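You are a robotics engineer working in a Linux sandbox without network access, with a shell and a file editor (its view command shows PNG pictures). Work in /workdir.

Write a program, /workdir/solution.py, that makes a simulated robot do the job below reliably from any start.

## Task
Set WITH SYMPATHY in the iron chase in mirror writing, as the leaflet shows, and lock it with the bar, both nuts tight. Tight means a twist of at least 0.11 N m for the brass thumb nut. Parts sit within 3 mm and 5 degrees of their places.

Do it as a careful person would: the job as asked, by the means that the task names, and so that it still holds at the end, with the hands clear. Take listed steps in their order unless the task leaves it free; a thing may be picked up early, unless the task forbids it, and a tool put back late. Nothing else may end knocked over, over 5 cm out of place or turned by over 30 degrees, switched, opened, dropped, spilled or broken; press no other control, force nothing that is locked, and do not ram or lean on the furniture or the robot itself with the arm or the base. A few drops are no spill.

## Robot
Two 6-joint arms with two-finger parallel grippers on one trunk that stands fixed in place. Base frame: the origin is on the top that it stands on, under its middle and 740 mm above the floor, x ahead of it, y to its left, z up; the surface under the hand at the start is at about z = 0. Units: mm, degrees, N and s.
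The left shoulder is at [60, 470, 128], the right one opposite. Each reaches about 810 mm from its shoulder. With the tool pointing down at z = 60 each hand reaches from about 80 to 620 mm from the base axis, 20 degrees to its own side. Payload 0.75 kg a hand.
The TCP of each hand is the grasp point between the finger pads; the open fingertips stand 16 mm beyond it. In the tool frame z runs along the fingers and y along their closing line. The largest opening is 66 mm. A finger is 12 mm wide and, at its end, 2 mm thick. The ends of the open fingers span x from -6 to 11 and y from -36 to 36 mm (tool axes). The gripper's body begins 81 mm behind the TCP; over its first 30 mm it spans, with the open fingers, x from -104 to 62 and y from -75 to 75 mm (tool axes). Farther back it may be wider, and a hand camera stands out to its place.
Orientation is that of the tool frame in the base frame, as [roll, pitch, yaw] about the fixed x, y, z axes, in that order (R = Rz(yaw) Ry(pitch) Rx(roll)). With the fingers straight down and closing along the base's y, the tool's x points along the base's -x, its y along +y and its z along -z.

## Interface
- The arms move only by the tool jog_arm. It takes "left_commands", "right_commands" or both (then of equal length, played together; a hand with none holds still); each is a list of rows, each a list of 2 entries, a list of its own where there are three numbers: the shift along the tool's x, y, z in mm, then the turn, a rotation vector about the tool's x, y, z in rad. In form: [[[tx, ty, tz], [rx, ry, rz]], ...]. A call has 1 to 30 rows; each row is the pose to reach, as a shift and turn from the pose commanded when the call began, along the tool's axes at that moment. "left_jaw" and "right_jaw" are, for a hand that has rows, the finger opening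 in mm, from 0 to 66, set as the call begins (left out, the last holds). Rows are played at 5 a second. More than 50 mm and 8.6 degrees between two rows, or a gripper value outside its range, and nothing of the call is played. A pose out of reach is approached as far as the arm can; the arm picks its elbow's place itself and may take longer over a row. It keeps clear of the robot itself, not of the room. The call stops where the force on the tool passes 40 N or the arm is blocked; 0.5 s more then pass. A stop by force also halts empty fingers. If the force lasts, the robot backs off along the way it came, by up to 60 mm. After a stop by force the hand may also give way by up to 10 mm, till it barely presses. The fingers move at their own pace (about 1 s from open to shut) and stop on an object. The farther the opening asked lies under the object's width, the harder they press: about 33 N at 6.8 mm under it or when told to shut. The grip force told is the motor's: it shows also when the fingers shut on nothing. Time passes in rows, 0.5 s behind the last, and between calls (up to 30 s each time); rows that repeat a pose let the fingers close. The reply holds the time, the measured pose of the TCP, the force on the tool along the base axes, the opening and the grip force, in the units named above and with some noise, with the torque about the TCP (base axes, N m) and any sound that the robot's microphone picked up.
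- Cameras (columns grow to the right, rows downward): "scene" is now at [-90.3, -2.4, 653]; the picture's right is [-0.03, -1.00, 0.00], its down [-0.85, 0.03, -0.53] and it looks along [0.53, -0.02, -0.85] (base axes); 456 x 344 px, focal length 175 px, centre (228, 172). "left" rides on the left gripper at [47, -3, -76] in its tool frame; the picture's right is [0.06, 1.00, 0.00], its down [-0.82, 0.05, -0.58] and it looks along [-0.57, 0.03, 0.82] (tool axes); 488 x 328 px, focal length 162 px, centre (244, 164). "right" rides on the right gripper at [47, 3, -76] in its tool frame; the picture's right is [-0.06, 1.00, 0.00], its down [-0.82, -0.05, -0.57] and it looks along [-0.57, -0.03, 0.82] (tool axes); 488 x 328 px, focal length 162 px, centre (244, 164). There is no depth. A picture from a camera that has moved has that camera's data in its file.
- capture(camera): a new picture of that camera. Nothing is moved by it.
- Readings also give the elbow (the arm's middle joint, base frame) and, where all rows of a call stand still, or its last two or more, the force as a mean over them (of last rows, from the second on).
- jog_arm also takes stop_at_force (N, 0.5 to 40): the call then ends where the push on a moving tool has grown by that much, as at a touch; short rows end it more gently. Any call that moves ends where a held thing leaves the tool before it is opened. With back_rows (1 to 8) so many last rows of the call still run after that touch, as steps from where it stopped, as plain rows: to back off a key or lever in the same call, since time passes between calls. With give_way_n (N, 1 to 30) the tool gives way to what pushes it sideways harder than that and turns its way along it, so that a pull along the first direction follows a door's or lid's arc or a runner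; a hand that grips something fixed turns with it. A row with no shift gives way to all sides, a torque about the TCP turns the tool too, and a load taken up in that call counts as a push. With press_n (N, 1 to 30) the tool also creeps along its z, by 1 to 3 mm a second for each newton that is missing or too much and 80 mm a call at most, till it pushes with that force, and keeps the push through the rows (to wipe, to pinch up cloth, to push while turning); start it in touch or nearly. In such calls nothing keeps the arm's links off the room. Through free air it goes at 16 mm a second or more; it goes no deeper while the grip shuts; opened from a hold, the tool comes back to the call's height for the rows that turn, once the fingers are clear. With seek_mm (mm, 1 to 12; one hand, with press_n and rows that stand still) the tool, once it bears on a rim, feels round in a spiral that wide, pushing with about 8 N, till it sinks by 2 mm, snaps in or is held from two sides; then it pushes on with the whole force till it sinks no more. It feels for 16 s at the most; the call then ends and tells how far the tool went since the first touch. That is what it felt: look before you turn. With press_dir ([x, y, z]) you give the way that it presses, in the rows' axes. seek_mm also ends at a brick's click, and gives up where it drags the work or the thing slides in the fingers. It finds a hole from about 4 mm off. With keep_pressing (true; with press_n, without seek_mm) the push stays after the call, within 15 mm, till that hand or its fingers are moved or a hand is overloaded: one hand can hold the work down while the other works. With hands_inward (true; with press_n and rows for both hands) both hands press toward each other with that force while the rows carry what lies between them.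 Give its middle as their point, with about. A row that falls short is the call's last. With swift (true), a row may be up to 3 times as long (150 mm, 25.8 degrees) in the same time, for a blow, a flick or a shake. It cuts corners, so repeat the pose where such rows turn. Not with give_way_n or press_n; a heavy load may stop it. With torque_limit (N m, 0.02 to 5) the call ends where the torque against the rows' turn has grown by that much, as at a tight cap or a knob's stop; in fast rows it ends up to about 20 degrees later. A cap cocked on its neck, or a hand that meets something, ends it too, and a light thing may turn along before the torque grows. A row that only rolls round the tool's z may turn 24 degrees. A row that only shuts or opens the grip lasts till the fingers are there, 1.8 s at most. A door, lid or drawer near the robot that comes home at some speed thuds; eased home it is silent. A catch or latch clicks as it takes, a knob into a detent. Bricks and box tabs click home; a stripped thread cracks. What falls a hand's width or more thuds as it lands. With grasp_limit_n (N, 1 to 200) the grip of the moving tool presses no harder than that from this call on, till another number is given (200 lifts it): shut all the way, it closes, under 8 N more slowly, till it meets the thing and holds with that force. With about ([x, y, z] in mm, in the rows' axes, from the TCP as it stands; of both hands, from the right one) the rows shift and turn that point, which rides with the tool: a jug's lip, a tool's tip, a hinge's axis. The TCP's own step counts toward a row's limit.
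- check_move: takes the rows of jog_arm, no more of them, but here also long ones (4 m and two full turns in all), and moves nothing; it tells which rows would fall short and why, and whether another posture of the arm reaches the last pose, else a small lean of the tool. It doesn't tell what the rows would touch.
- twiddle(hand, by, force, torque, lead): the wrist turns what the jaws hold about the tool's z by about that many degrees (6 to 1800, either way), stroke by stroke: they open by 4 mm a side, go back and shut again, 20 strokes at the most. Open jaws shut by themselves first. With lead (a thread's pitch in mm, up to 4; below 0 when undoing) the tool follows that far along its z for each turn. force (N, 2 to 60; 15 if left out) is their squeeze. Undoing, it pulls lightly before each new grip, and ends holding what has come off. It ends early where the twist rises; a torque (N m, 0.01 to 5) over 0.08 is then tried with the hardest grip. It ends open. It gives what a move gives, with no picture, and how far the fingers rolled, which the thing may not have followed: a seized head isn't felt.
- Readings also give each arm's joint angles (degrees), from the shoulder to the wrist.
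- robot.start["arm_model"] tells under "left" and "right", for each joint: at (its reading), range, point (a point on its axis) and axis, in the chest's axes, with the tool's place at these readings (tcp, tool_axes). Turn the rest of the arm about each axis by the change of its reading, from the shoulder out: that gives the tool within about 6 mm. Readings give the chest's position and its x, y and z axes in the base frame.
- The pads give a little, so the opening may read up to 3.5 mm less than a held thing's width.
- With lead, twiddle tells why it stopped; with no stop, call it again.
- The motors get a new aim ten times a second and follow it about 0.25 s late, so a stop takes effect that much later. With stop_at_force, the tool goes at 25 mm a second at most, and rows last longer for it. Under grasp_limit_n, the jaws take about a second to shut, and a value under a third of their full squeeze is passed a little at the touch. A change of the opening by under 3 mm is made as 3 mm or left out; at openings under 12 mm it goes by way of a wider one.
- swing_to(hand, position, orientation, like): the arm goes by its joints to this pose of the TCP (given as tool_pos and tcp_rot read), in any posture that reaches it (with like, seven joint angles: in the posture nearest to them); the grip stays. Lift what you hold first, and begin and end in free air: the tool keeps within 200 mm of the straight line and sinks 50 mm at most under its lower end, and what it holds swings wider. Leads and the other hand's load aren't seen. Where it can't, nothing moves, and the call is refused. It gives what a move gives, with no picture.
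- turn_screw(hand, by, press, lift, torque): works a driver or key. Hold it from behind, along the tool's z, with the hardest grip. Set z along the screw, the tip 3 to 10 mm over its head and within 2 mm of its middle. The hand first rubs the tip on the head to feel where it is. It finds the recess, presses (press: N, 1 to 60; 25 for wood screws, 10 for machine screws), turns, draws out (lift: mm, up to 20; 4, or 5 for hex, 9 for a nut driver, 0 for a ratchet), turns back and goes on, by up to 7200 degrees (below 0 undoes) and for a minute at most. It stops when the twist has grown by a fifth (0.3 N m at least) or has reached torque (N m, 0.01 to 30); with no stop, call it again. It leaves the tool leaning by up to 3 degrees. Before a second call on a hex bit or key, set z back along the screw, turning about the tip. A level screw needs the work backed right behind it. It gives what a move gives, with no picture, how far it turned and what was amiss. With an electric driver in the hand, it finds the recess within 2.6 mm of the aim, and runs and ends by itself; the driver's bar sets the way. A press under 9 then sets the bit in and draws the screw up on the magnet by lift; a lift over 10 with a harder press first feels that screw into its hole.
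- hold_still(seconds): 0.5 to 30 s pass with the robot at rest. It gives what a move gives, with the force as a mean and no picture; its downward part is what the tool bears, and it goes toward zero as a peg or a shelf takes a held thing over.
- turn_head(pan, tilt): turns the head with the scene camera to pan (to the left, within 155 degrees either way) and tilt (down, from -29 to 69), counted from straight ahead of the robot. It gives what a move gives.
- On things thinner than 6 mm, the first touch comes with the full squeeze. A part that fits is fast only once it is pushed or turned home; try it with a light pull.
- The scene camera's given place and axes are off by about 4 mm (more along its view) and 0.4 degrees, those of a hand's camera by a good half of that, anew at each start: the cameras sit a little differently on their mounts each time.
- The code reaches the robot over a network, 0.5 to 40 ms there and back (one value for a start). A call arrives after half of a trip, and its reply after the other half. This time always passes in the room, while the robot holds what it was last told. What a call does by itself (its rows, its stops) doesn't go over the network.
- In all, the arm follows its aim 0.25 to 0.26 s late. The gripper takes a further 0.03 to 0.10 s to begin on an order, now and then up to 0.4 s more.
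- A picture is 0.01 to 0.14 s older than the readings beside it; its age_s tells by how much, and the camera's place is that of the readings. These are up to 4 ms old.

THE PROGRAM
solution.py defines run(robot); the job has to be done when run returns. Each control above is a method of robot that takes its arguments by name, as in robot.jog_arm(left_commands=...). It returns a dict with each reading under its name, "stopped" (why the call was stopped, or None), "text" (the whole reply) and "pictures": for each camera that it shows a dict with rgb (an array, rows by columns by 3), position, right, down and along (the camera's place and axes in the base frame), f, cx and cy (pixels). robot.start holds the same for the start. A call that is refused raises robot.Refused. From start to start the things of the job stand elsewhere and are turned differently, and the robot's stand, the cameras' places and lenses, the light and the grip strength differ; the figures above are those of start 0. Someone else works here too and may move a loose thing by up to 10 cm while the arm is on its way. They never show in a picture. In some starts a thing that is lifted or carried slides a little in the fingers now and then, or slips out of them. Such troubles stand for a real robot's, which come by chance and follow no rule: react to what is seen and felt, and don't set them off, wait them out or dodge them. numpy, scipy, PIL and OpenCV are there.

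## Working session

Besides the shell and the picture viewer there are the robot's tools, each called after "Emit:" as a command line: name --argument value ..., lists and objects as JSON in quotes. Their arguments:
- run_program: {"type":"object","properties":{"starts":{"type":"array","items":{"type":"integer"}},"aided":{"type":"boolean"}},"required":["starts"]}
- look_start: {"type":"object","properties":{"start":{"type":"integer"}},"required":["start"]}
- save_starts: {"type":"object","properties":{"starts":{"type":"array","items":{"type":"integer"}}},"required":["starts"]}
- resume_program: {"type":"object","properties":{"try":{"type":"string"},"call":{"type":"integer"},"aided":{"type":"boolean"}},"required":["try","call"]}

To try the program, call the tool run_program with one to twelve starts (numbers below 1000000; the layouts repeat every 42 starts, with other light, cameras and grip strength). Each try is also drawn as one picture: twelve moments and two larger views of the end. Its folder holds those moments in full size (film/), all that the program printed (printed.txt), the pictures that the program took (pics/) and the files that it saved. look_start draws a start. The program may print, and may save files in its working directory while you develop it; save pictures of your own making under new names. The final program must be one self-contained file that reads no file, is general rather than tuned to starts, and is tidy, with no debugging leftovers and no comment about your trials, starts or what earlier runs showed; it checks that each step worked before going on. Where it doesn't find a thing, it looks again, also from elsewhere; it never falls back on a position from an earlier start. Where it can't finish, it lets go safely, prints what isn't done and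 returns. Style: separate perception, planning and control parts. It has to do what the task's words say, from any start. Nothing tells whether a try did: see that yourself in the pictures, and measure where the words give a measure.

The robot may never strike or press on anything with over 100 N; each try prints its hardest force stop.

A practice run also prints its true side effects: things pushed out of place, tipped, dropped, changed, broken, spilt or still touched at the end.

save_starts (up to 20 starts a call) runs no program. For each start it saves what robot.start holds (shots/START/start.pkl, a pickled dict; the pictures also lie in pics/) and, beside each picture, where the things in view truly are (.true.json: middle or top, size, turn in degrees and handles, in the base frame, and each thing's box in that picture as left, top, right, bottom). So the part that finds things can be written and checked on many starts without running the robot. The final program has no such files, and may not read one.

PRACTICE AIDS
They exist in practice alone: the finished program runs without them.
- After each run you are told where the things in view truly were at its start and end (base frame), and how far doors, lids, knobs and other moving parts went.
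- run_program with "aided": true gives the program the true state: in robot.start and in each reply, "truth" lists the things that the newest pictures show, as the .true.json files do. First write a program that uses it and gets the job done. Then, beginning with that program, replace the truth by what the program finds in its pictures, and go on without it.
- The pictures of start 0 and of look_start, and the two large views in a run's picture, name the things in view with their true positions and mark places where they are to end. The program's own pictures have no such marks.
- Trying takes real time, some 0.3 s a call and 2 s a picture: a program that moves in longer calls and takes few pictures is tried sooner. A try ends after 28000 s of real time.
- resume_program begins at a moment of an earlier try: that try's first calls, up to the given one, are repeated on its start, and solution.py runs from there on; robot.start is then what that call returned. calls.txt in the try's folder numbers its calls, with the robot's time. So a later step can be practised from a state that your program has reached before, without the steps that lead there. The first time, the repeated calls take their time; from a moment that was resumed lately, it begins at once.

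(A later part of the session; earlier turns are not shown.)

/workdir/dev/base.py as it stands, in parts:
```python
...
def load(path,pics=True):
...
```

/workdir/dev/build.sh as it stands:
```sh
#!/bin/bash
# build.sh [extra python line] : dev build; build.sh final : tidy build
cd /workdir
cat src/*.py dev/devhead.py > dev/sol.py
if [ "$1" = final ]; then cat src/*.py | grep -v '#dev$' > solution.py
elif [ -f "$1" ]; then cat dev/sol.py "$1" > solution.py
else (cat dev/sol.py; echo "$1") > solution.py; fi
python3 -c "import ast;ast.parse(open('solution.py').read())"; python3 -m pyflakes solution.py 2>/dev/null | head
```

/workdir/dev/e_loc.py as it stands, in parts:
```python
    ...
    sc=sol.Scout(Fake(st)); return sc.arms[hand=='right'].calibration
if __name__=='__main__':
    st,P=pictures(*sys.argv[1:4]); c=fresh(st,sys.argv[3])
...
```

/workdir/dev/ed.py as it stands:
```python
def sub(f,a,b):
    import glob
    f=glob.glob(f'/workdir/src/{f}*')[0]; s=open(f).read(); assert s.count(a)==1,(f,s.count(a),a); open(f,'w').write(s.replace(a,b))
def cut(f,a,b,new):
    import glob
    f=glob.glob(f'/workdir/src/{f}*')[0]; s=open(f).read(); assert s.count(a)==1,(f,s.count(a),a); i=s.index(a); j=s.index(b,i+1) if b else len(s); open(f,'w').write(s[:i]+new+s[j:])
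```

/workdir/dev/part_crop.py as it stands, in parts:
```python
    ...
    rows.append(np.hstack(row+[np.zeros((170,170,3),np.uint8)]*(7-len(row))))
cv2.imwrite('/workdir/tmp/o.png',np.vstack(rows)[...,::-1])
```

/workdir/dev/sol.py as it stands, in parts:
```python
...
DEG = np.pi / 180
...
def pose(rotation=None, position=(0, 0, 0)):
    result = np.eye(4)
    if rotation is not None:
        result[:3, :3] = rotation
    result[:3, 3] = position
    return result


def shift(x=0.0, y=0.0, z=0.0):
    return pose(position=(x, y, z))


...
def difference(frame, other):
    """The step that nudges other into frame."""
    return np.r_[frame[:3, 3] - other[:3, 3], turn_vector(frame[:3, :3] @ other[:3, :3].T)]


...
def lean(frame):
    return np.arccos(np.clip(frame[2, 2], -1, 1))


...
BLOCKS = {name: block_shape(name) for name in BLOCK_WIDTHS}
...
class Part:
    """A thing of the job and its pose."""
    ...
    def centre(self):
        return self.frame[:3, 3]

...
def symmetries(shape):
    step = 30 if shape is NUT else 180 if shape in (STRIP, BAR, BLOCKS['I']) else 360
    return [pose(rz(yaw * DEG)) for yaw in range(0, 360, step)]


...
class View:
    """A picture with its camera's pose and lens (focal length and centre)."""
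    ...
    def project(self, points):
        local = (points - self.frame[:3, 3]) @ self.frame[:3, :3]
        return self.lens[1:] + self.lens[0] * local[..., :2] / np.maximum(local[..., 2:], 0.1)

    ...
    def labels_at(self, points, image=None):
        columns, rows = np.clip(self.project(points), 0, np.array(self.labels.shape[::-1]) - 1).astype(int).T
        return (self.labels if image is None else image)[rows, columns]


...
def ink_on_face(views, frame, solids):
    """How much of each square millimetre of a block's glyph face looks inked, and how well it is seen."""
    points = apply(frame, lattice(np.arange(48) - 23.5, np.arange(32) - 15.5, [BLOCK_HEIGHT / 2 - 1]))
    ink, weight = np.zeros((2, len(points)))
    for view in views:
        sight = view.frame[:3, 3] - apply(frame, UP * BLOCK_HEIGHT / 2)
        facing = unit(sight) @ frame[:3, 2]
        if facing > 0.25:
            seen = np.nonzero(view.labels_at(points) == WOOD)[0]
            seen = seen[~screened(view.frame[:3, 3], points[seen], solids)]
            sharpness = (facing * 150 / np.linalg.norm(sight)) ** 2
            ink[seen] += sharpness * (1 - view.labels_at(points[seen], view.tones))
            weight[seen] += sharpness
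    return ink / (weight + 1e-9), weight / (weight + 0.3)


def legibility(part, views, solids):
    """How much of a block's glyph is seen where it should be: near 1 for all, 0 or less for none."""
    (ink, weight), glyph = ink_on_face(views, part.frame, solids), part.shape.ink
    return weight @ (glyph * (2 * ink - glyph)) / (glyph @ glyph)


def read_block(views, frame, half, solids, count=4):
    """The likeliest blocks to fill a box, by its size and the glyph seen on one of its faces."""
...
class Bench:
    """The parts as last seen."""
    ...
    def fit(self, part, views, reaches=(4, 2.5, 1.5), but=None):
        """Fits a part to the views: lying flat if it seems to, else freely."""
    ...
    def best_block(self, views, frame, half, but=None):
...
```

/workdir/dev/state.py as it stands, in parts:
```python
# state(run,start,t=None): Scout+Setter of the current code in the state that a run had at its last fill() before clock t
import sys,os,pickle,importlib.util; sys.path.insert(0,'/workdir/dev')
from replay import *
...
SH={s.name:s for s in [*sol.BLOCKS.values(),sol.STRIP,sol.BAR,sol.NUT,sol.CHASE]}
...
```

```bash
cd /workdir && sed -n 1,140p src/20_shapes.py | cut -c1-130; grep -n "def desc" -A6 dev/devhead.py; grep -n PAL dev/*.py | head -3
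```

```text
MAT_HALF = np.array([139.0, 399.0])
MAT_TOP = 11.0
GRID_PITCH = 20.0

HIDDEN, MAT, PLAIN, STEEL, WOOD, BRASS = range(6)
ANY_TINT, REDDER, YELLOWER, DARKER = np.array([[0, 0, 0], [1, -1, 0], [0.5, 0.5, -1], [-0.3, -0.3, -0.3]])

# Sizes are those of the outlines in a picture; the rounded edges make the wood a little larger than that.
BLOCK_DEPTH, BLOCK_HEIGHT, GLYPH_HEIGHT, ROUNDING = 29.8, 23.0, 2.4, 0.25
BLOCK_WIDTHS = {'butterfly': 44.4, 'W': 28.9, 'I': 11.7, 'T': 18.9, 'H': 21.9,
                'S': 17.9, 'Y': 20.85, 'M': 27.0, 'P': 19.5, 'A': 22.85}
ROWS = (['butterfly', *'WITH', 'butterfly'], [*'SYMPATHY'])

# The mirrored glyphs as x, y pairs, clockwise, holes counter-clockwise; of a symmetric one the right half.
GLYPHS = {
    'butterfly': ['1.8 5.1 7.5 8.5 12.7 9.9 17.4 10.1 19.7 8.4 18.7 5.7 13.7 1.7 10.4 -2.7 9 -6.9 3 -9.4'],
    'W': ['2.1 12.2 5.7 -3.5 8.9 12.2 12.6 12.2 7.8 -12.2 3.5 -12.2 0.1 4'],
    'I': ['2.7 12.3 2.7 -12.3'],
    'T': ['8 12.5 8 8.4 2 8.4 2 -12.3'],
    'H': ['4.9 2.6 4.9 12.3 9.4 12.3 9.4 -12.3 4.9 -12.3 4.9 -1.8'],
    'Y': ['0.1 2.6 4.4 12.3 8.8 12.3 2 -2.2 2 -12.3'],
    'M': ['0.1 -5 5.6 12.2 11.7 12.2 11.7 -12.1 7.7 -12.1 7.7 5 1.7 -12.1'],
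    'A': ['2.3 12.3 9.9 -12.3 5.6 -12.3 3.9 -6.4', '2.6 -2.1 0.1 6.5'],
    'S': ['-0.5 12.2 3.6 11.4 5.8 8.8 6.4 4.5 4.9 0.7 -2.2 -2.9 -3.6 -5.4 -2.4 -8 0.2 -8.6 2.2 -7.9 3.3 -5.5 7.1 -5.5 '
          '5.4 -10.3 1.3 -12.4 -4 -11.7 -6.7 -8.9 -7.6 -5 -6.1 -0.6 1.3 3.2 2.8 5.5 1.9 7.9 -1.5 8.4 -3.2 5.9 -6.8 5.9 '
          '-4.9 10.7'],
    'P': ['7.9 12.3 7.9 -12.3 3.8 -12.3 3.8 -3.2 -1.5 -3.2 -4.8 -2.3 -7.1 0.5 -7.9 4.6 -7.1 8.7 -4.8 11.5 -1.5 12.3',
          '3.8 8.2 -1.3 8.2 -3.2 6.8 -3.7 4.6 -3.2 2.3 -1.3 0.9 3.8 0.9'],
}

# The chase's x axis points to its closed wall; heights count from its middle.
CHASE_HALF = np.array([65.2, 99.1, 9.3])
CHASE_BACK, CHASE_SIDE, CHASE_FLOOR = 52.6, 86.4, -3.0
STUD_X, STUD_Y, STUD_TOP, THREAD = -47.5, 55.0, 20.7, 5.7
STRIP_HALF = np.array([6.75, 85.25, 6.4])
BAR_HALF = np.array([11.0, 85.5, 7.5])
NUT_HALF = np.array([12.8, 12.8, 10.5])


def rectangle(x, y):
    return np.array([[x, y], [x, -y], [-x, -y], [-x, y]])


def circle(radius, sides, centre=(0, 0)):
    angles = np.arange(sides) * 2 * np.pi / sides
    return np.c_[np.sin(angles), np.cos(angles)] * radius / np.cos(np.pi / sides) ** 0.5 + centre


def edge(start, end, first, second, outward, tint, least=0.02):
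    """Samples of an edge that shows where both normals face the eye, with more of the tint on its inner side."""
    length = np.linalg.norm(end - start)
    count = int(np.ceil(length / (2.5 + length / 40))) if length > 1 else 0
    places = (np.arange(count)[:, None] + 0.5) / max(count, 1)
    places = 0.5 + (places - 0.5) * max(1 - 1.5 / (length + 1e-9), 0)
    rest = np.r_[(end - start) / max(count, 1), first, second, outward, tint, least]
    return np.c_[start + (end - start) * places, np.tile(rest, (count, 1))]


def sides_of(polygon):
    corners = np.c_[polygon, np.zeros(len(polygon))]
    ends = np.roll(corners, -1, axis=0)
    normals = unit(np.cross(UP, ends - corners))
    return zip(corners, ends, normals, np.roll(normals, 1, axis=0))


def prism(polygon, low, high, tint, crease=ANY_TINT):
    """The outline and the creases of an upright prism."""
    edges = []
    for start, end, side, before in sides_of(polygon):
        meetings = [(start + high * UP, end + high * UP, UP, side), (start + low * UP, end + low * UP, -UP, side),
                    (start + low * UP, start + high * UP, before, side)]
        for a, b, first, second in meetings:
            edges += [edge(a, b, first, -second, second, tint, 0), edge(a, b, -first, second, first, tint, 0)]
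            if first @ second < 0.5:
                edges.append(edge(a, b, first, second, second, crease, 0.15))
    return edges


def relief(polygon, low, high, tint, up=UP):
    """The outline of a figure that stands out of a face, or lies in it."""
    return [edge(start + height * UP, end + height * UP, up, sign * side, side, tint, 0)
            for start, end, side, _ in sides_of(polygon) for height, sign in ((low, 1), (high, -1))]


class Shape:
    """A part's size, colour class, tone within that class (0 is dark), edges and solid boxes (centre and half size)."""

    def __init__(self, name, half, colour, tone, edges, boxes=None):
        self.name, self.half, self.colour, self.tone = name, np.array(half, float), colour, tone
        self.boxes = np.array([(np.zeros(3), half)] if boxes is None else boxes, float)
        self.corners = lattice(*[(-1, 1)] * 3) * self.half
        self.edges = np.vstack(edges)


def block_shape(name):
    half = np.array([BLOCK_WIDTHS[name], BLOCK_DEPTH, BLOCK_HEIGHT]) / 2
    shoulder = half[2] - GLYPH_HEIGHT
    outlines = [np.array(text.split(), float).reshape(-1, 2) for text in GLYPHS[name]]
    outlines = [np.vstack([line, line[::-1] * (-1, 1)]) if line[:, 0].min() > 0 else line for line in outlines]
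    edges = prism(rectangle(*half[:2]), -half[2], shoulder, YELLOWER)
    edges += [part for line in outlines for part in relief(line, shoulder, half[2], -YELLOWER)]
    shape = Shape(name, half, WOOD, 0.95, edges, [(-GLYPH_HEIGHT / 2 * UP, half - GLYPH_HEIGHT / 2 * UP)])
    canvas = np.zeros((32 * 8, 48 * 8), np.float32)
    cv2.fillPoly(canvas, [np.round((line + (24, 16)) * 8 - 0.5).astype(np.int32) for line in outlines], 1)
    shape.ink = cv2.resize(cv2.GaussianBlur(canvas, (0, 0), 10), (48, 32), interpolation=cv2.INTER_AREA).T.ravel()
    return shape


def chase_shape():
    x, y, z = CHASE_HALF
    rim = np.array([[x, y], [x, -y], [-x, -y], [-x, -CHASE_SIDE], [CHASE_BACK, -CHASE_SIDE],
                    [CHASE_BACK, CHASE_SIDE], [-x, CHASE_SIDE], [-x, y]])
    edges = []
    for index, (start, end, side, _) in enumerate(sides_of(rim)):
        outer = index not in (3, 4, 5)
        edges += [edge(start + z * UP, end + z * UP, UP, -side, side, REDDER if outer else ANY_TINT),
                  edge(start + z * UP, end + z * UP, UP, side, side, ANY_TINT, 0.15)]
        foot = -z * UP if outer else CHASE_FLOOR * UP
        edges.append(edge(start + foot, end + foot, UP, side, side, ANY_TINT, 0.15))
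    lip = np.array([[-x, -CHASE_SIDE, CHASE_FLOOR], [-x, CHASE_SIDE, CHASE_FLOOR]])
    edges.append(edge(*lip, UP, UP, np.array([-1, 0, 0]), ANY_TINT))
    wall = (y - CHASE_SIDE) / 2
    boxes = [((0, 0, (CHASE_FLOOR - z) / 2), (x, y, (CHASE_FLOOR + z) / 2)), ((x - wall, 0, 0), (wall, y, z))]
    for sign in (-1, 1):
        boxes += [((0, sign * (y - wall), 0), (x, wall, z)), ((STUD_X, sign * STUD_Y, STUD_TOP - 12), (3, 3, 12))]
    return Shape('chase', CHASE_HALF, STEEL, 0, edges, boxes)


def bar_shape():
    edges = prism(rectangle(*BAR_HALF[:2]), -BAR_HALF[2], BAR_HALF[2], ANY_TINT)
    for sign, face in itertools.product((-1, 1), (-1, 1)):
        edges += relief(circle(3.3, 10, (0, sign * STUD_Y)), face * BAR_HALF[2], face * BAR_HALF[2], DARKER, face * UP)
    return Shape('bar', BAR_HALF, STEEL, 1, edges)


def nut_shape():
    radius, _, top = NUT_HALF
    edges = prism(circle(radius, 24), top - 12, top, YELLOWER, YELLOWER)
11:def desc(p): return f"{p.shape.name}({p.centre[0]:.1f},{p.centre[1]:.1f},{p.centre[2]:.1f}) y{heading(p.frame)/DEG:.0f} t{lean(p.frame)/DEG:.0f} m{p.match:.2f} g{p.gain:.0f} v{len(p.views)}{'F' * p.flat}{'?' * (not p.sure)}"
12-def rep(a, label, T):
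13-    r = a.reply; t = a.tool()
14-    say(label, 't', r['clock'], (difference(t, T) * DD).round(1), 'F', r[a.name + '_wrist_force'], 'o', r[a.name + '_opening'], r[a.name + '_grasp_force'])
15-def snap(st):
16-    sc=st.scout
17-    return dict(clock=max(a.reply["clock"] for a in sc.arms), base=sc.planner.base, leaflet=getattr(sc.bench,"leaflet",None),
dev/data.py:42:PAL=np.uint8([[0,0,0],[0,90,0],[150,150,150],[90,90,200],[255,170,80],[255,255,0]])
dev/data.py:50:        im=crop(v,p,mm,size,PAL[v.labels] if labels else np.uint8(255*(v.rgb/255.)**.7)).copy(); to=lambda P:np.int32((size/2-s*(v.project(P)-u))*8)
dev/replay.py:33:    im=cv2.resize(PAL[v.labels] if labels else np.uint8(255*(v.rgb/255.)**.75),None,fx=s,fy=s,interpolation=cv2.INTER_CUBIC)
```

```bash
cd /workdir && cat > dev/e_read.py <<'E'
# helpers to re-run dumped block readings with the current code
import sys,os,pickle; sys.path.insert(0,'/workdir/dev')
from state import *
def cases(name):
    C=pickle.load(open(f'/workdir/tmp/reads/{name}.pkl','rb')); made={}
    for c in C:
        V=[]
        for q in c['views']:
            if id(q) not in made:
                v=sol.View.__new__(sol.View); v.__dict__.update(q); made[id(q)]=v
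            V.append(made[id(q)])
        c['V']=V; b=c['bench']=sol.Bench(); b.parts=[mk(q) for q in c['parts']]; c['result']=mk(c['result']); c['name']=name
    return C
def mk(q):
    p=sol.Part(SH[q['name']],q['frame']); p.__dict__.update({a:b for a,b in q.items() if a not in('name','frame')}); return p
def short(p): return f"{p.shape.name[:3]}({p.centre[0]:.0f},{p.centre[1]:.0f},{p.centre[2]:.1f}) t{sol.lean(p.frame)/DEG:.0f} n{np.degrees(np.arctan2(p.frame[1,2],p.frame[0,2])):.0f} m{p.match:.2f} g{p.gain:.0f}{'F'*p.flat}{'?'*(not p.sure)}" if p else 'None'
def crop(v,p,mode='rgb',size=150):
    u,w=v.project(p); r=int(np.clip(v.lens[0]*27/max((p-v.frame[:3,3])@v.frame[:3,2],20),10,70))
    im={'rgb':lambda:np.uint8(255*(v.rgb/255.)**.6),'lab':lambda:PAL[v.labels],'tone':lambda:np.uint8(np.float32(v.tones)*255)[...,None].repeat(3,2)}[mode]()
    im=cv2.getRectSubPix(np.uint8(im),(2*r,2*r),(float(np.clip(u,0,487)),float(np.clip(w,0,327))))
    return cv2.resize(im,(size,size),interpolation=cv2.INTER_CUBIC if mode=='rgb' else cv2.INTER_NEAREST)[::-1,::-1]
if __name__=='__main__':
    C=cases('047_start3031')
    for i,c in enumerate(C):
        if c['caller']=='study':
            solids=c['bench'].solids(c['frame'][:3,3],50)
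            ch=[c['bench'].fit(p,c['V']) for p in sol.read_block(c['V'],c['frame'],c['half'],solids)]
            print(i,c['call'],short(c['result']),'|',*[short(p)+f" l{sol.legibility(p,c['V'],solids):.2f};" for p in ch])
    rows=[]
    for i in map(int,sys.argv[1:]):
        c=C[i]
        rows+=[np.hstack([crop(v,c['result'].centre,m) for v in c['V'][:4] for m in ('rgb','lab')])]
    if rows: cv2.imwrite('/workdir/tmp/o.png',np.vstack(rows)[...,::-1])
E
python3 dev/e_read.py
```

```text
4 83 H(-170,77,14.9) t90 n176 m0.55 g64F? | H(-170,77,14.9) t90 n176 m0.55 g64F? l0.00; H(-170,77,14.9) t90 n176 m0.55 g64F? l0.00; A(-171,76,14.9) t90 n177 m0.49 g37F? l0.00; A(-171,76,14.9) t90 n177 m0.49 g37F? l0.00;
8 96 H(-168,-128,11.0) t90 n147 m0.72 g137F? | H(-168,-128,11.0) t90 n146 m0.71 g135F? l0.45; H(-168,-128,11.0) t90 n147 m0.72 g137F? l0.44; P(-168,-129,11.0) t93 n148 m0.59 g77? l0.33; M(-168,-128,13.5) t90 n147 m0.47 g33F? l0.07;
10 106 P(-130,-429,9.8) t90 n-75 m0.69 g154F | P(-130,-429,9.8) t90 n-75 m0.69 g154F? l0.74; H(-129,-429,10.9) t90 n-76 m0.53 g71F? l0.31; H(-129,-429,10.9) t90 n-76 m0.52 g67F? l0.29; S(-130,-429,10.6) t89 n-76 m0.60 g106? l0.33;
13 415 H(-46,225,21.3) t179 n-113 m0.72 g83? | A(-46,225,20.9) t179 n-68 m0.67 g72? l0.00; A(-46,225,20.9) t179 n-68 m0.67 g72? l0.00; H(-46,225,21.3) t179 n-113 m0.72 g83? l0.00; H(-46,225,21.3) t179 n-113 m0.72 g83? l0.00;
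15 443 H(-48,275,22.5) t180 n69 m0.81 g116F? | A(-48,275,22.5) t180 n-131 m0.73 g93F? l0.00; A(-48,275,22.5) t180 n-131 m0.73 g93F? l0.00; H(-48,275,22.5) t180 n69 m0.81 g116F? l0.00; H(-48,275,22.5) t180 n69 m0.81 g116F? l0.00;
18 474 H(-47,228,21.1) t179 n93 m0.70 g85? | A(-47,228,21.2) t179 n145 m0.68 g78? l0.00; A(-47,228,21.2) t179 n145 m0.68 g78? l0.00; H(-47,228,21.1) t179 n93 m0.70 g85? l0.00; H(-47,228,21.1) t179 n93 m0.70 g85? l0.00;
20 504 H(-44,202,22.5) t180 n132 m0.82 g119F? | A(-45,201,22.5) t180 n-129 m0.61 g60F? l0.00; A(-45,201,22.5) t180 n-129 m0.61 g60F? l0.00; H(-44,202,22.5) t180 n132 m0.82 g119F? l0.00; H(-44,202,22.5) t180 n132 m0.82 g119F? l0.00;
23 542 A(-46,252,21.1) t180 n95 m0.73 g92? | A(-46,252,21.1) t180 n95 m0.73 g92? l0.00; A(-46,252,21.1) t180 n95 m0.73 g92? l0.00; H(-45,252,21.1) t179 n61 m0.69 g82? l0.00; H(-45,252,21.1) t179 n61 m0.69 g82? l0.00;
25 583 A(-46,252,21.1) t179 n61 m0.70 g150? | A(-46,252,21.1) t179 n61 m0.70 g150? l0.00; A(-46,252,21.1) t179 n61 m0.70 g150? l0.00; H(-45,252,21.2) t180 n32 m0.68 g142? l0.00; H(-45,252,21.2) t180 n32 m0.68 g142? l0.00;
29 595 H(-170,77,14.9) t90 n176 m0.53 g70F? | H(-170,77,14.9) t90 n176 m0.53 g70F? l0.42; H(-170,77,14.9) t90 n176 m0.52 g67F? l0.42; P(-171,77,14.9) t90 n178 m0.42 g12F? l0.39; M(-171,77,14.9) t90 n179 m0.31 g-49F? l0.27;
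34 631 H(-24,352,21.0) t179 n38 m0.75 g96? | A(-25,352,20.9) t179 n45 m0.74 g95? l0.00; A(-25,352,20.9) t179 n45 m0.74 g95? l0.00; H(-24,352,21.0) t179 n38 m0.75 g96? l0.00; H(-24,352,21.0) t179 n38 m0.75 g96? l0.00;
36 663 Y(-24,352,21.2) t180 n53 m0.77 g180? | Y(-24,352,21.2) t180 n53 m0.77 g180? l0.00; Y(-24,352,21.2) t180 n53 m0.77 g180? l0.00; H(-24,352,21.1) t179 n7 m0.73 g166? l0.00; H(-24,352,21.1) t179 n7 m0.73 g166? l0.00;
38 694 H(-70,275,22.5) t180 n71 m0.82 g116F? | A(-70,275,22.5) t180 n-138 m0.72 g91F? l0.00; A(-70,275,22.5) t180 n-138 m0.72 g91F? l0.00; H(-70,275,22.5) t180 n71 m0.82 g116F? l0.00; H(-70,275,22.5) t180 n71 m0.82 g116F? l0.00;
```

```bash
cd /workdir && python3 dev/e_read.py 13 18 23 34 15 8 >/dev/null
```

```text
(no output)
```

View /workdir/tmp/o.png

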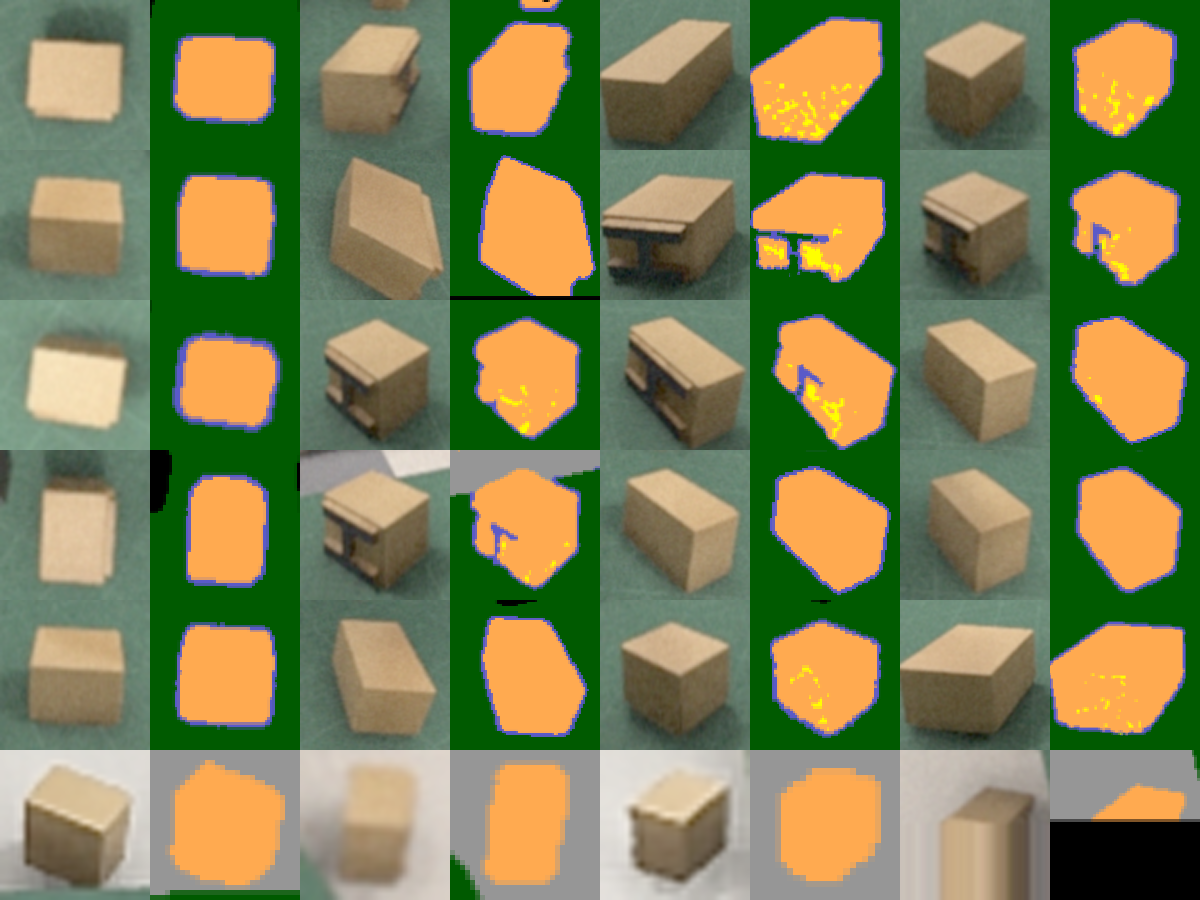

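```bash
cd /workdir && cat > tmp/t1.py <<'E'
import sys; sys.path.insert(0,'/workdir/dev')
from e_read import *
C=cases('047_start3031'); rows=[]
for i in (13,18,23,34,8,29):
    c=C[i]; solids=c['bench'].solids(c['frame'][:3,3],50); H=sol.BLOCKS['H']; L=[]
    for r in sol.CUBE_TURNS:
        T=c['frame']@pose(r)
        if abs(np.abs(r.T@c['half'])[1]-14.9)<.2 and abs(T[2,2])<.3 and T[2,0]>0:
            p=c['bench'].fit(sol.Part(H,T),c['V']); L.append((p,T))
    row=[]
    for p,T in L:
        print(i,short(p),round(sol.legibility(p,c['V'],solids),2),round(sol.legibility(sol.Part(H,T@shift(z=.8)),c['V'],solids),2),end=' | ')
        for F in (T@shift(z=.8),p.frame):
            ink,w=sol.ink_on_face(c['V'],F,solids)
            row+=[np.dstack([ink,w*.5,H.ink*.6]).reshape(48,32,3)]
    print(short(c['result']))
    rows.append(np.hstack(row))
cv2.imwrite('/workdir/tmp/o.png',cv2.resize(np.uint8(255*np.vstack(rows)),None,fx=4,fy=3,interpolation=cv2.INTER_NEAREST)[...,::-1])
E
python3 tmp/t1.py
```

```text
13 H(-45,225,22.0) t90 n-31 m0.49 g34F? -0.63 -0.62 | 13 H(-46,226,22.0) t90 n150 m0.67 g82F? -0.11 -0.07 | H(-46,225,21.3) t179 n-113 m0.72 g83?
18 H(-47,228,22.0) t90 n59 m0.38 g-7F? -0.64 -0.63 | 18 H(-47,227,21.9) t90 n-121 m0.69 g109F? -0.15 -0.11 | H(-47,228,21.1) t179 n93 m0.70 g85?
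23 H(-46,251,21.9) t90 n-155 m0.70 g110F? -0.13 -0.03 | 23 H(-44,252,22.0) t90 n25 m0.62 g80F? -0.46 -0.51 | A(-46,252,21.1) t180 n95 m0.73 g92?
34 H(-25,351,21.9) t90 n-150 m0.77 g118F? -0.11 -0.0 | 34 H(-23,353,21.9) t90 n30 m0.63 g86F? -0.62 -0.67 | H(-24,352,21.0) t179 n38 m0.75 g96?
8 H(-168,-128,11.0) t90 n147 m0.72 g136F? 0.45 0.44 | 8 H(-166,-130,11.0) t90 n-34 m0.57 g95F? -0.22 -0.3 | H(-168,-128,11.0) t90 n147 m0.72 g137F?
29 H(-169,77,14.9) t90 n-3 m0.30 g-68F? -0.5 -0.51 | 29 H(-170,77,14.9) t90 n176 m0.54 g74F? 0.42 0.42 | 29 H(-170,75,14.9) t90 n-94 m0.47 g43F? -0.66 -0.67 | 29 H(-169,78,14.9) t90 n86 m0.45 g35F? -0.52 -0.51 | H(-170,77,14.9) t90 n176 m0.53 g70F?Traceback (most recent call last):
  File "/workdir/tmp/t1.py", line 18, in <module>
    cv2.imwrite('/workdir/tmp/o.png',cv2.resize(np.uint8(255*np.vstack(rows)),None,fx=4,fy=3,interpolation=cv2.INTER_NEAREST)[...,::-1])
                                                             ~~~~~~~~~^^^^^^
    return _nx.concatenate(arrs, 0, dtype=dtype, casting=casting)
           ~~~~~~~~~~~~~~~^^^^^^^^^^^^^^^^^^^^^^^^^^^^^^^^^^^^^^^
ValueError: all the input array dimensions except for the concatenation axis must match exactly, but along dimension 1, the array at index 0 has size 128 and the array at index 5 has size 256
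```

View /workdir/tmp/o.png

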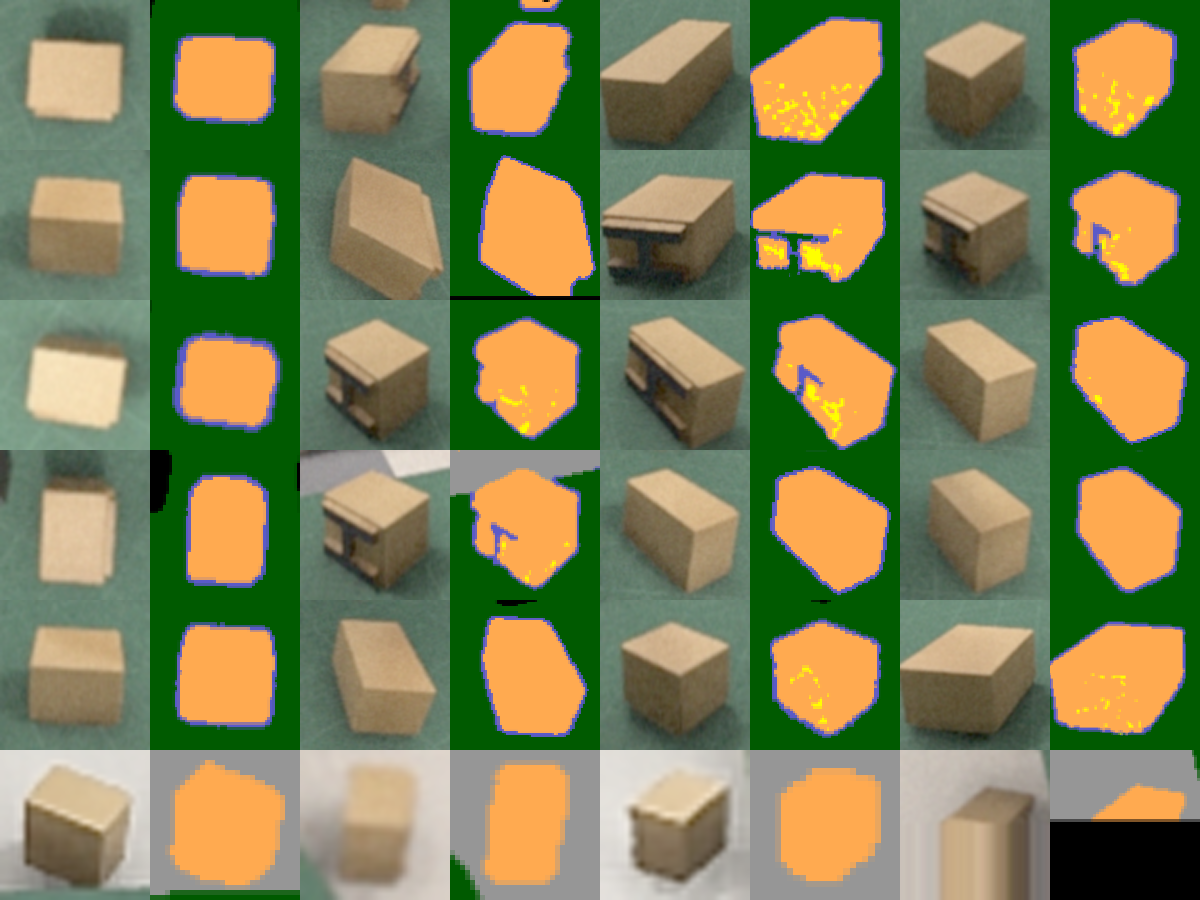

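```bash
cd /workdir && python3 - <<'E'
import sys; sys.path.insert(0,'/workdir/dev')
from ed import *
sub('40','''    """How much of each square millimetre of a block's glyph face looks inked, and how well it is seen."""
''','''    """How much of each square millimetre of a block's glyph face looks inked, and how well it is seen.

    A face that stands upright is lit by the mat, which halves the tint of its ink."""
''')
sub('40','''    ink, weight = np.zeros((2, len(points)))
''','''    (ink, weight), faintness = np.zeros((2, len(points))), 2 - abs(frame[2, 2])
''')
sub('40','''sharpness * (1 - view.labels_at(points[seen], view.tones))''','''sharpness * np.minimum(faintness * (1 - view.labels_at(points[seen], view.tones)), 1)''')
E
dev/build.sh; cat > dev/e_reads.py <<'E'
# e_reads.py names... : re-runs dumped readings; prints those that change
import sys; sys.path.insert(0,'/workdir/dev')
from e_read import *
for name in sys.argv[1:]:
    for i,c in enumerate(cases(name)):
        r=c['bench'].best_block(c['V'],c['frame'],c['half']); o=c['result']
        same=r and r.shape is o.shape and any(np.linalg.norm(difference(r.frame@t,o.frame)[3:])<.5 for t in sol.symmetries(o.shape))
        print('same' if same and r.sure==o.sure else 'SURE' if same else 'DIFF',name,i,c['caller'][:5],f'v{len(c["V"])}',short(o),'->',short(r),flush=True)
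E
time (ls tmp/reads | sed 's/.pkl//' | xargs -P2 -n12 python3 dev/e_reads.py > tmp/reads.log 2>&1); cut -c1-4 tmp/reads.log | sort | uniq -c; grep DIFF tmp/reads.log | cut -c6- | head -90
```

```text
     41 DIFF
     18 SURE
    297 same
044_start2020 0 find_ v7 A(-177,183,9.8) t179 n-34 m0.79 g118? -> H(-177,183,11.0) t90 n148 m0.68 g98F?
044_start2020 5 find_ v4 Y(-69,197,21.3) t180 n10 m0.74 g80? -> H(-70,198,21.9) t90 n147 m0.71 g88F?
045_start3003 0 find_ v7 T(-169,113,14.9) t90 n179 m0.84 g124F? -> H(-168,112,14.9) t90 n-90 m0.54 g50F?
045_start3006 0 find_ v7 Y(24,-418,15.3) t11 n-104 m0.50 g43? -> A(26,-418,13.4) t92 n-16 m0.48 g26?
044_start2023 19 study v4 H(-44,274,21.2) t179 n1 m0.81 g112? -> H(-45,274,21.9) t90 n-179 m0.75 g121F?
044_start2023 20 find_ v4 H(-44,274,21.2) t179 n1 m0.81 g113? -> H(-45,274,21.9) t90 n-179 m0.75 g122F?
044_start2023 25 find_ v4 Y(-67,176,21.3) t180 n-84 m0.73 g89? -> H(-68,176,21.9) t90 n-150 m0.78 g123F?
044_start2028 13 study v4 H(43,-250,21.2) t180 n-103 m0.79 g89? -> H(43,-251,21.9) t90 n-90 m0.73 g103F?
046_start3016 5 find_ v4 H(-47,200,21.0) t179 n36 m0.77 g99? -> H(-48,199,21.9) t90 n-151 m0.83 g133F?
046_start3018 2 find_ v7 T(-158,212,8.0) t88 n-150 m0.84 g111? -> T(-158,212,8.0) t88 n-150 m0.84 g111?
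046_start3018 17 find_ v4 Y(-44,199,21.1) t180 n45 m0.81 g104? -> H(-45,198,21.9) t90 n-148 m0.80 g125F?
047_start3025 8 find_ v4 Y(-44,-200,21.2) t180 n-148 m0.78 g97? -> H(-45,-199,21.9) t90 n151 m0.83 g133F?
047_start3028 1 study v8 A(-177,183,11.4) t90 n148 m0.56 g70F? -> H(-175,182,10.9) t90 n-32 m0.54 g90F?
047_start3028 2 find_ v8 H(-177,183,10.9) t90 n148 m0.72 g135F? -> H(-175,182,10.9) t90 n-32 m0.54 g91F?
047_start3028 5 find_ v4 Y(-67,199,21.2) t180 n28 m0.75 g81? -> H(-68,200,21.9) t90 n150 m0.74 g96F?
046_start3023 16 study v6 A(22,-274,17.4) t180 n6 m0.70 g85? -> S(23,-274,20.0) t90 n30 m0.73 g145F?
046_start3023 20 study v8 Y(21,-275,17.3) t180 n113 m0.85 g154? -> S(22,-274,20.0) t90 n30 m0.72 g186F?
046_start3023 21 find_ v8 Y(21,-275,17.3) t180 n136 m0.83 g147? -> S(22,-274,20.0) t90 n30 m0.71 g184F?
047_start3030 9 study v8 H(-170,124,9.9) t179 n12 m0.76 g181? -> A(-171,123,10.6) t88 n-174 m0.76 g190?
047_start3030 10 find_ v8 H(-170,124,9.9) t179 n4 m0.76 g182? -> A(-171,123,10.6) t88 n-174 m0.75 g189?
047_start3030 13 study v4 A(-45,201,21.1) t180 n35 m0.78 g107? -> H(-45,201,21.9) t90 n-150 m0.77 g121F?
047_start3030 14 find_ v4 Y(-44,202,21.2) t180 n-49 m0.75 g93? -> H(-45,201,21.9) t90 n-150 m0.77 g122F?
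047_start3030 15 study v7 A(-45,201,21.0) t179 n37 m0.76 g181? -> H(-45,201,21.9) t90 n-150 m0.77 g223F?
047_start3030 16 find_ v7 P(-44,202,21.0) t180 n32 m0.68 g136? -> H(-45,201,21.9) t90 n-150 m0.77 g222F?
047_start3030 18 find_ v8 Y(-171,-372,9.6) t180 n-75 m0.84 g201? -> P(-172,-373,11.0) t91 n-147 m0.80 g196?
047_start3030 28 study v7 H(-69,175,21.1) t179 n26 m0.72 g162? -> H(-70,175,22.0) t90 n-150 m0.78 g242F?
047_start3031 0 find_ v7 H(-170,76,14.9) t90 n176 m0.72 g103F? -> H(-169,78,14.9) t90 n86 m0.56 g61F?
047_start3031 18 study v4 H(-47,228,21.1) t179 n93 m0.70 g85? -> H(-47,227,21.9) t90 n-121 m0.70 g113F?
047_start3031 19 find_ v4 P(-46,229,21.2) t177 n81 m0.63 g63? -> H(-47,227,21.9) t90 n-121 m0.71 g114F?
047_start3031 23 study v4 A(-46,252,21.1) t180 n95 m0.73 g92? -> H(-46,251,21.9) t90 n-155 m0.70 g110F?
047_start3031 24 find_ v4 P(-45,252,21.1) t178 n44 m0.64 g64? -> H(-46,251,21.9) t90 n-155 m0.69 g110F?
047_start3031 25 study v7 A(-46,252,21.1) t179 n61 m0.70 g150? -> H(-46,251,21.9) t90 n-155 m0.70 g191F?
047_start3031 26 find_ v7 P(-45,252,21.0) t179 n4 m0.59 g94? -> H(-46,251,21.9) t90 n-155 m0.70 g194F?
047_start3031 27 find_ v7 P(-45,252,21.1) t179 n18 m0.59 g93? -> H(-46,251,21.9) t90 n-155 m0.70 g194F?
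047_start3031 28 find_ v7 P(-45,252,21.1) t179 n12 m0.59 g93? -> H(-46,251,21.9) t90 n-155 m0.70 g194F?
047_start3031 34 study v4 H(-24,352,21.0) t179 n38 m0.75 g96? -> H(-25,351,21.9) t90 n-150 m0.77 g118F?
047_start3031 35 find_ v4 Y(-24,352,21.2) t180 n17 m0.78 g102? -> H(-25,351,21.9) t90 n-150 m0.77 g119F?
047_start3031 36 study v7 Y(-24,352,21.2) t180 n53 m0.77 g180? -> H(-25,351,21.9) t90 n-150 m0.74 g218F?
047_start3031 37 find_ v7 Y(-24,352,21.2) t180 n53 m0.78 g181? -> H(-25,351,21.9) t90 n-150 m0.74 g220F?
047_start3033 0 find_ v7 T(-168,135,14.9) t90 n156 m0.86 g117F? -> P(-167,132,14.9) t90 n-115 m0.57 g53F?
047_start3033 1 find_ v7 P(156,-242,11.5) t180 n-162 m0.48 g21F? -> P(157,-244,9.8) t90 n-67 m0.40 g2F?
real	0m17.301s
user	0m27.659s
sys	0m0.465s
```

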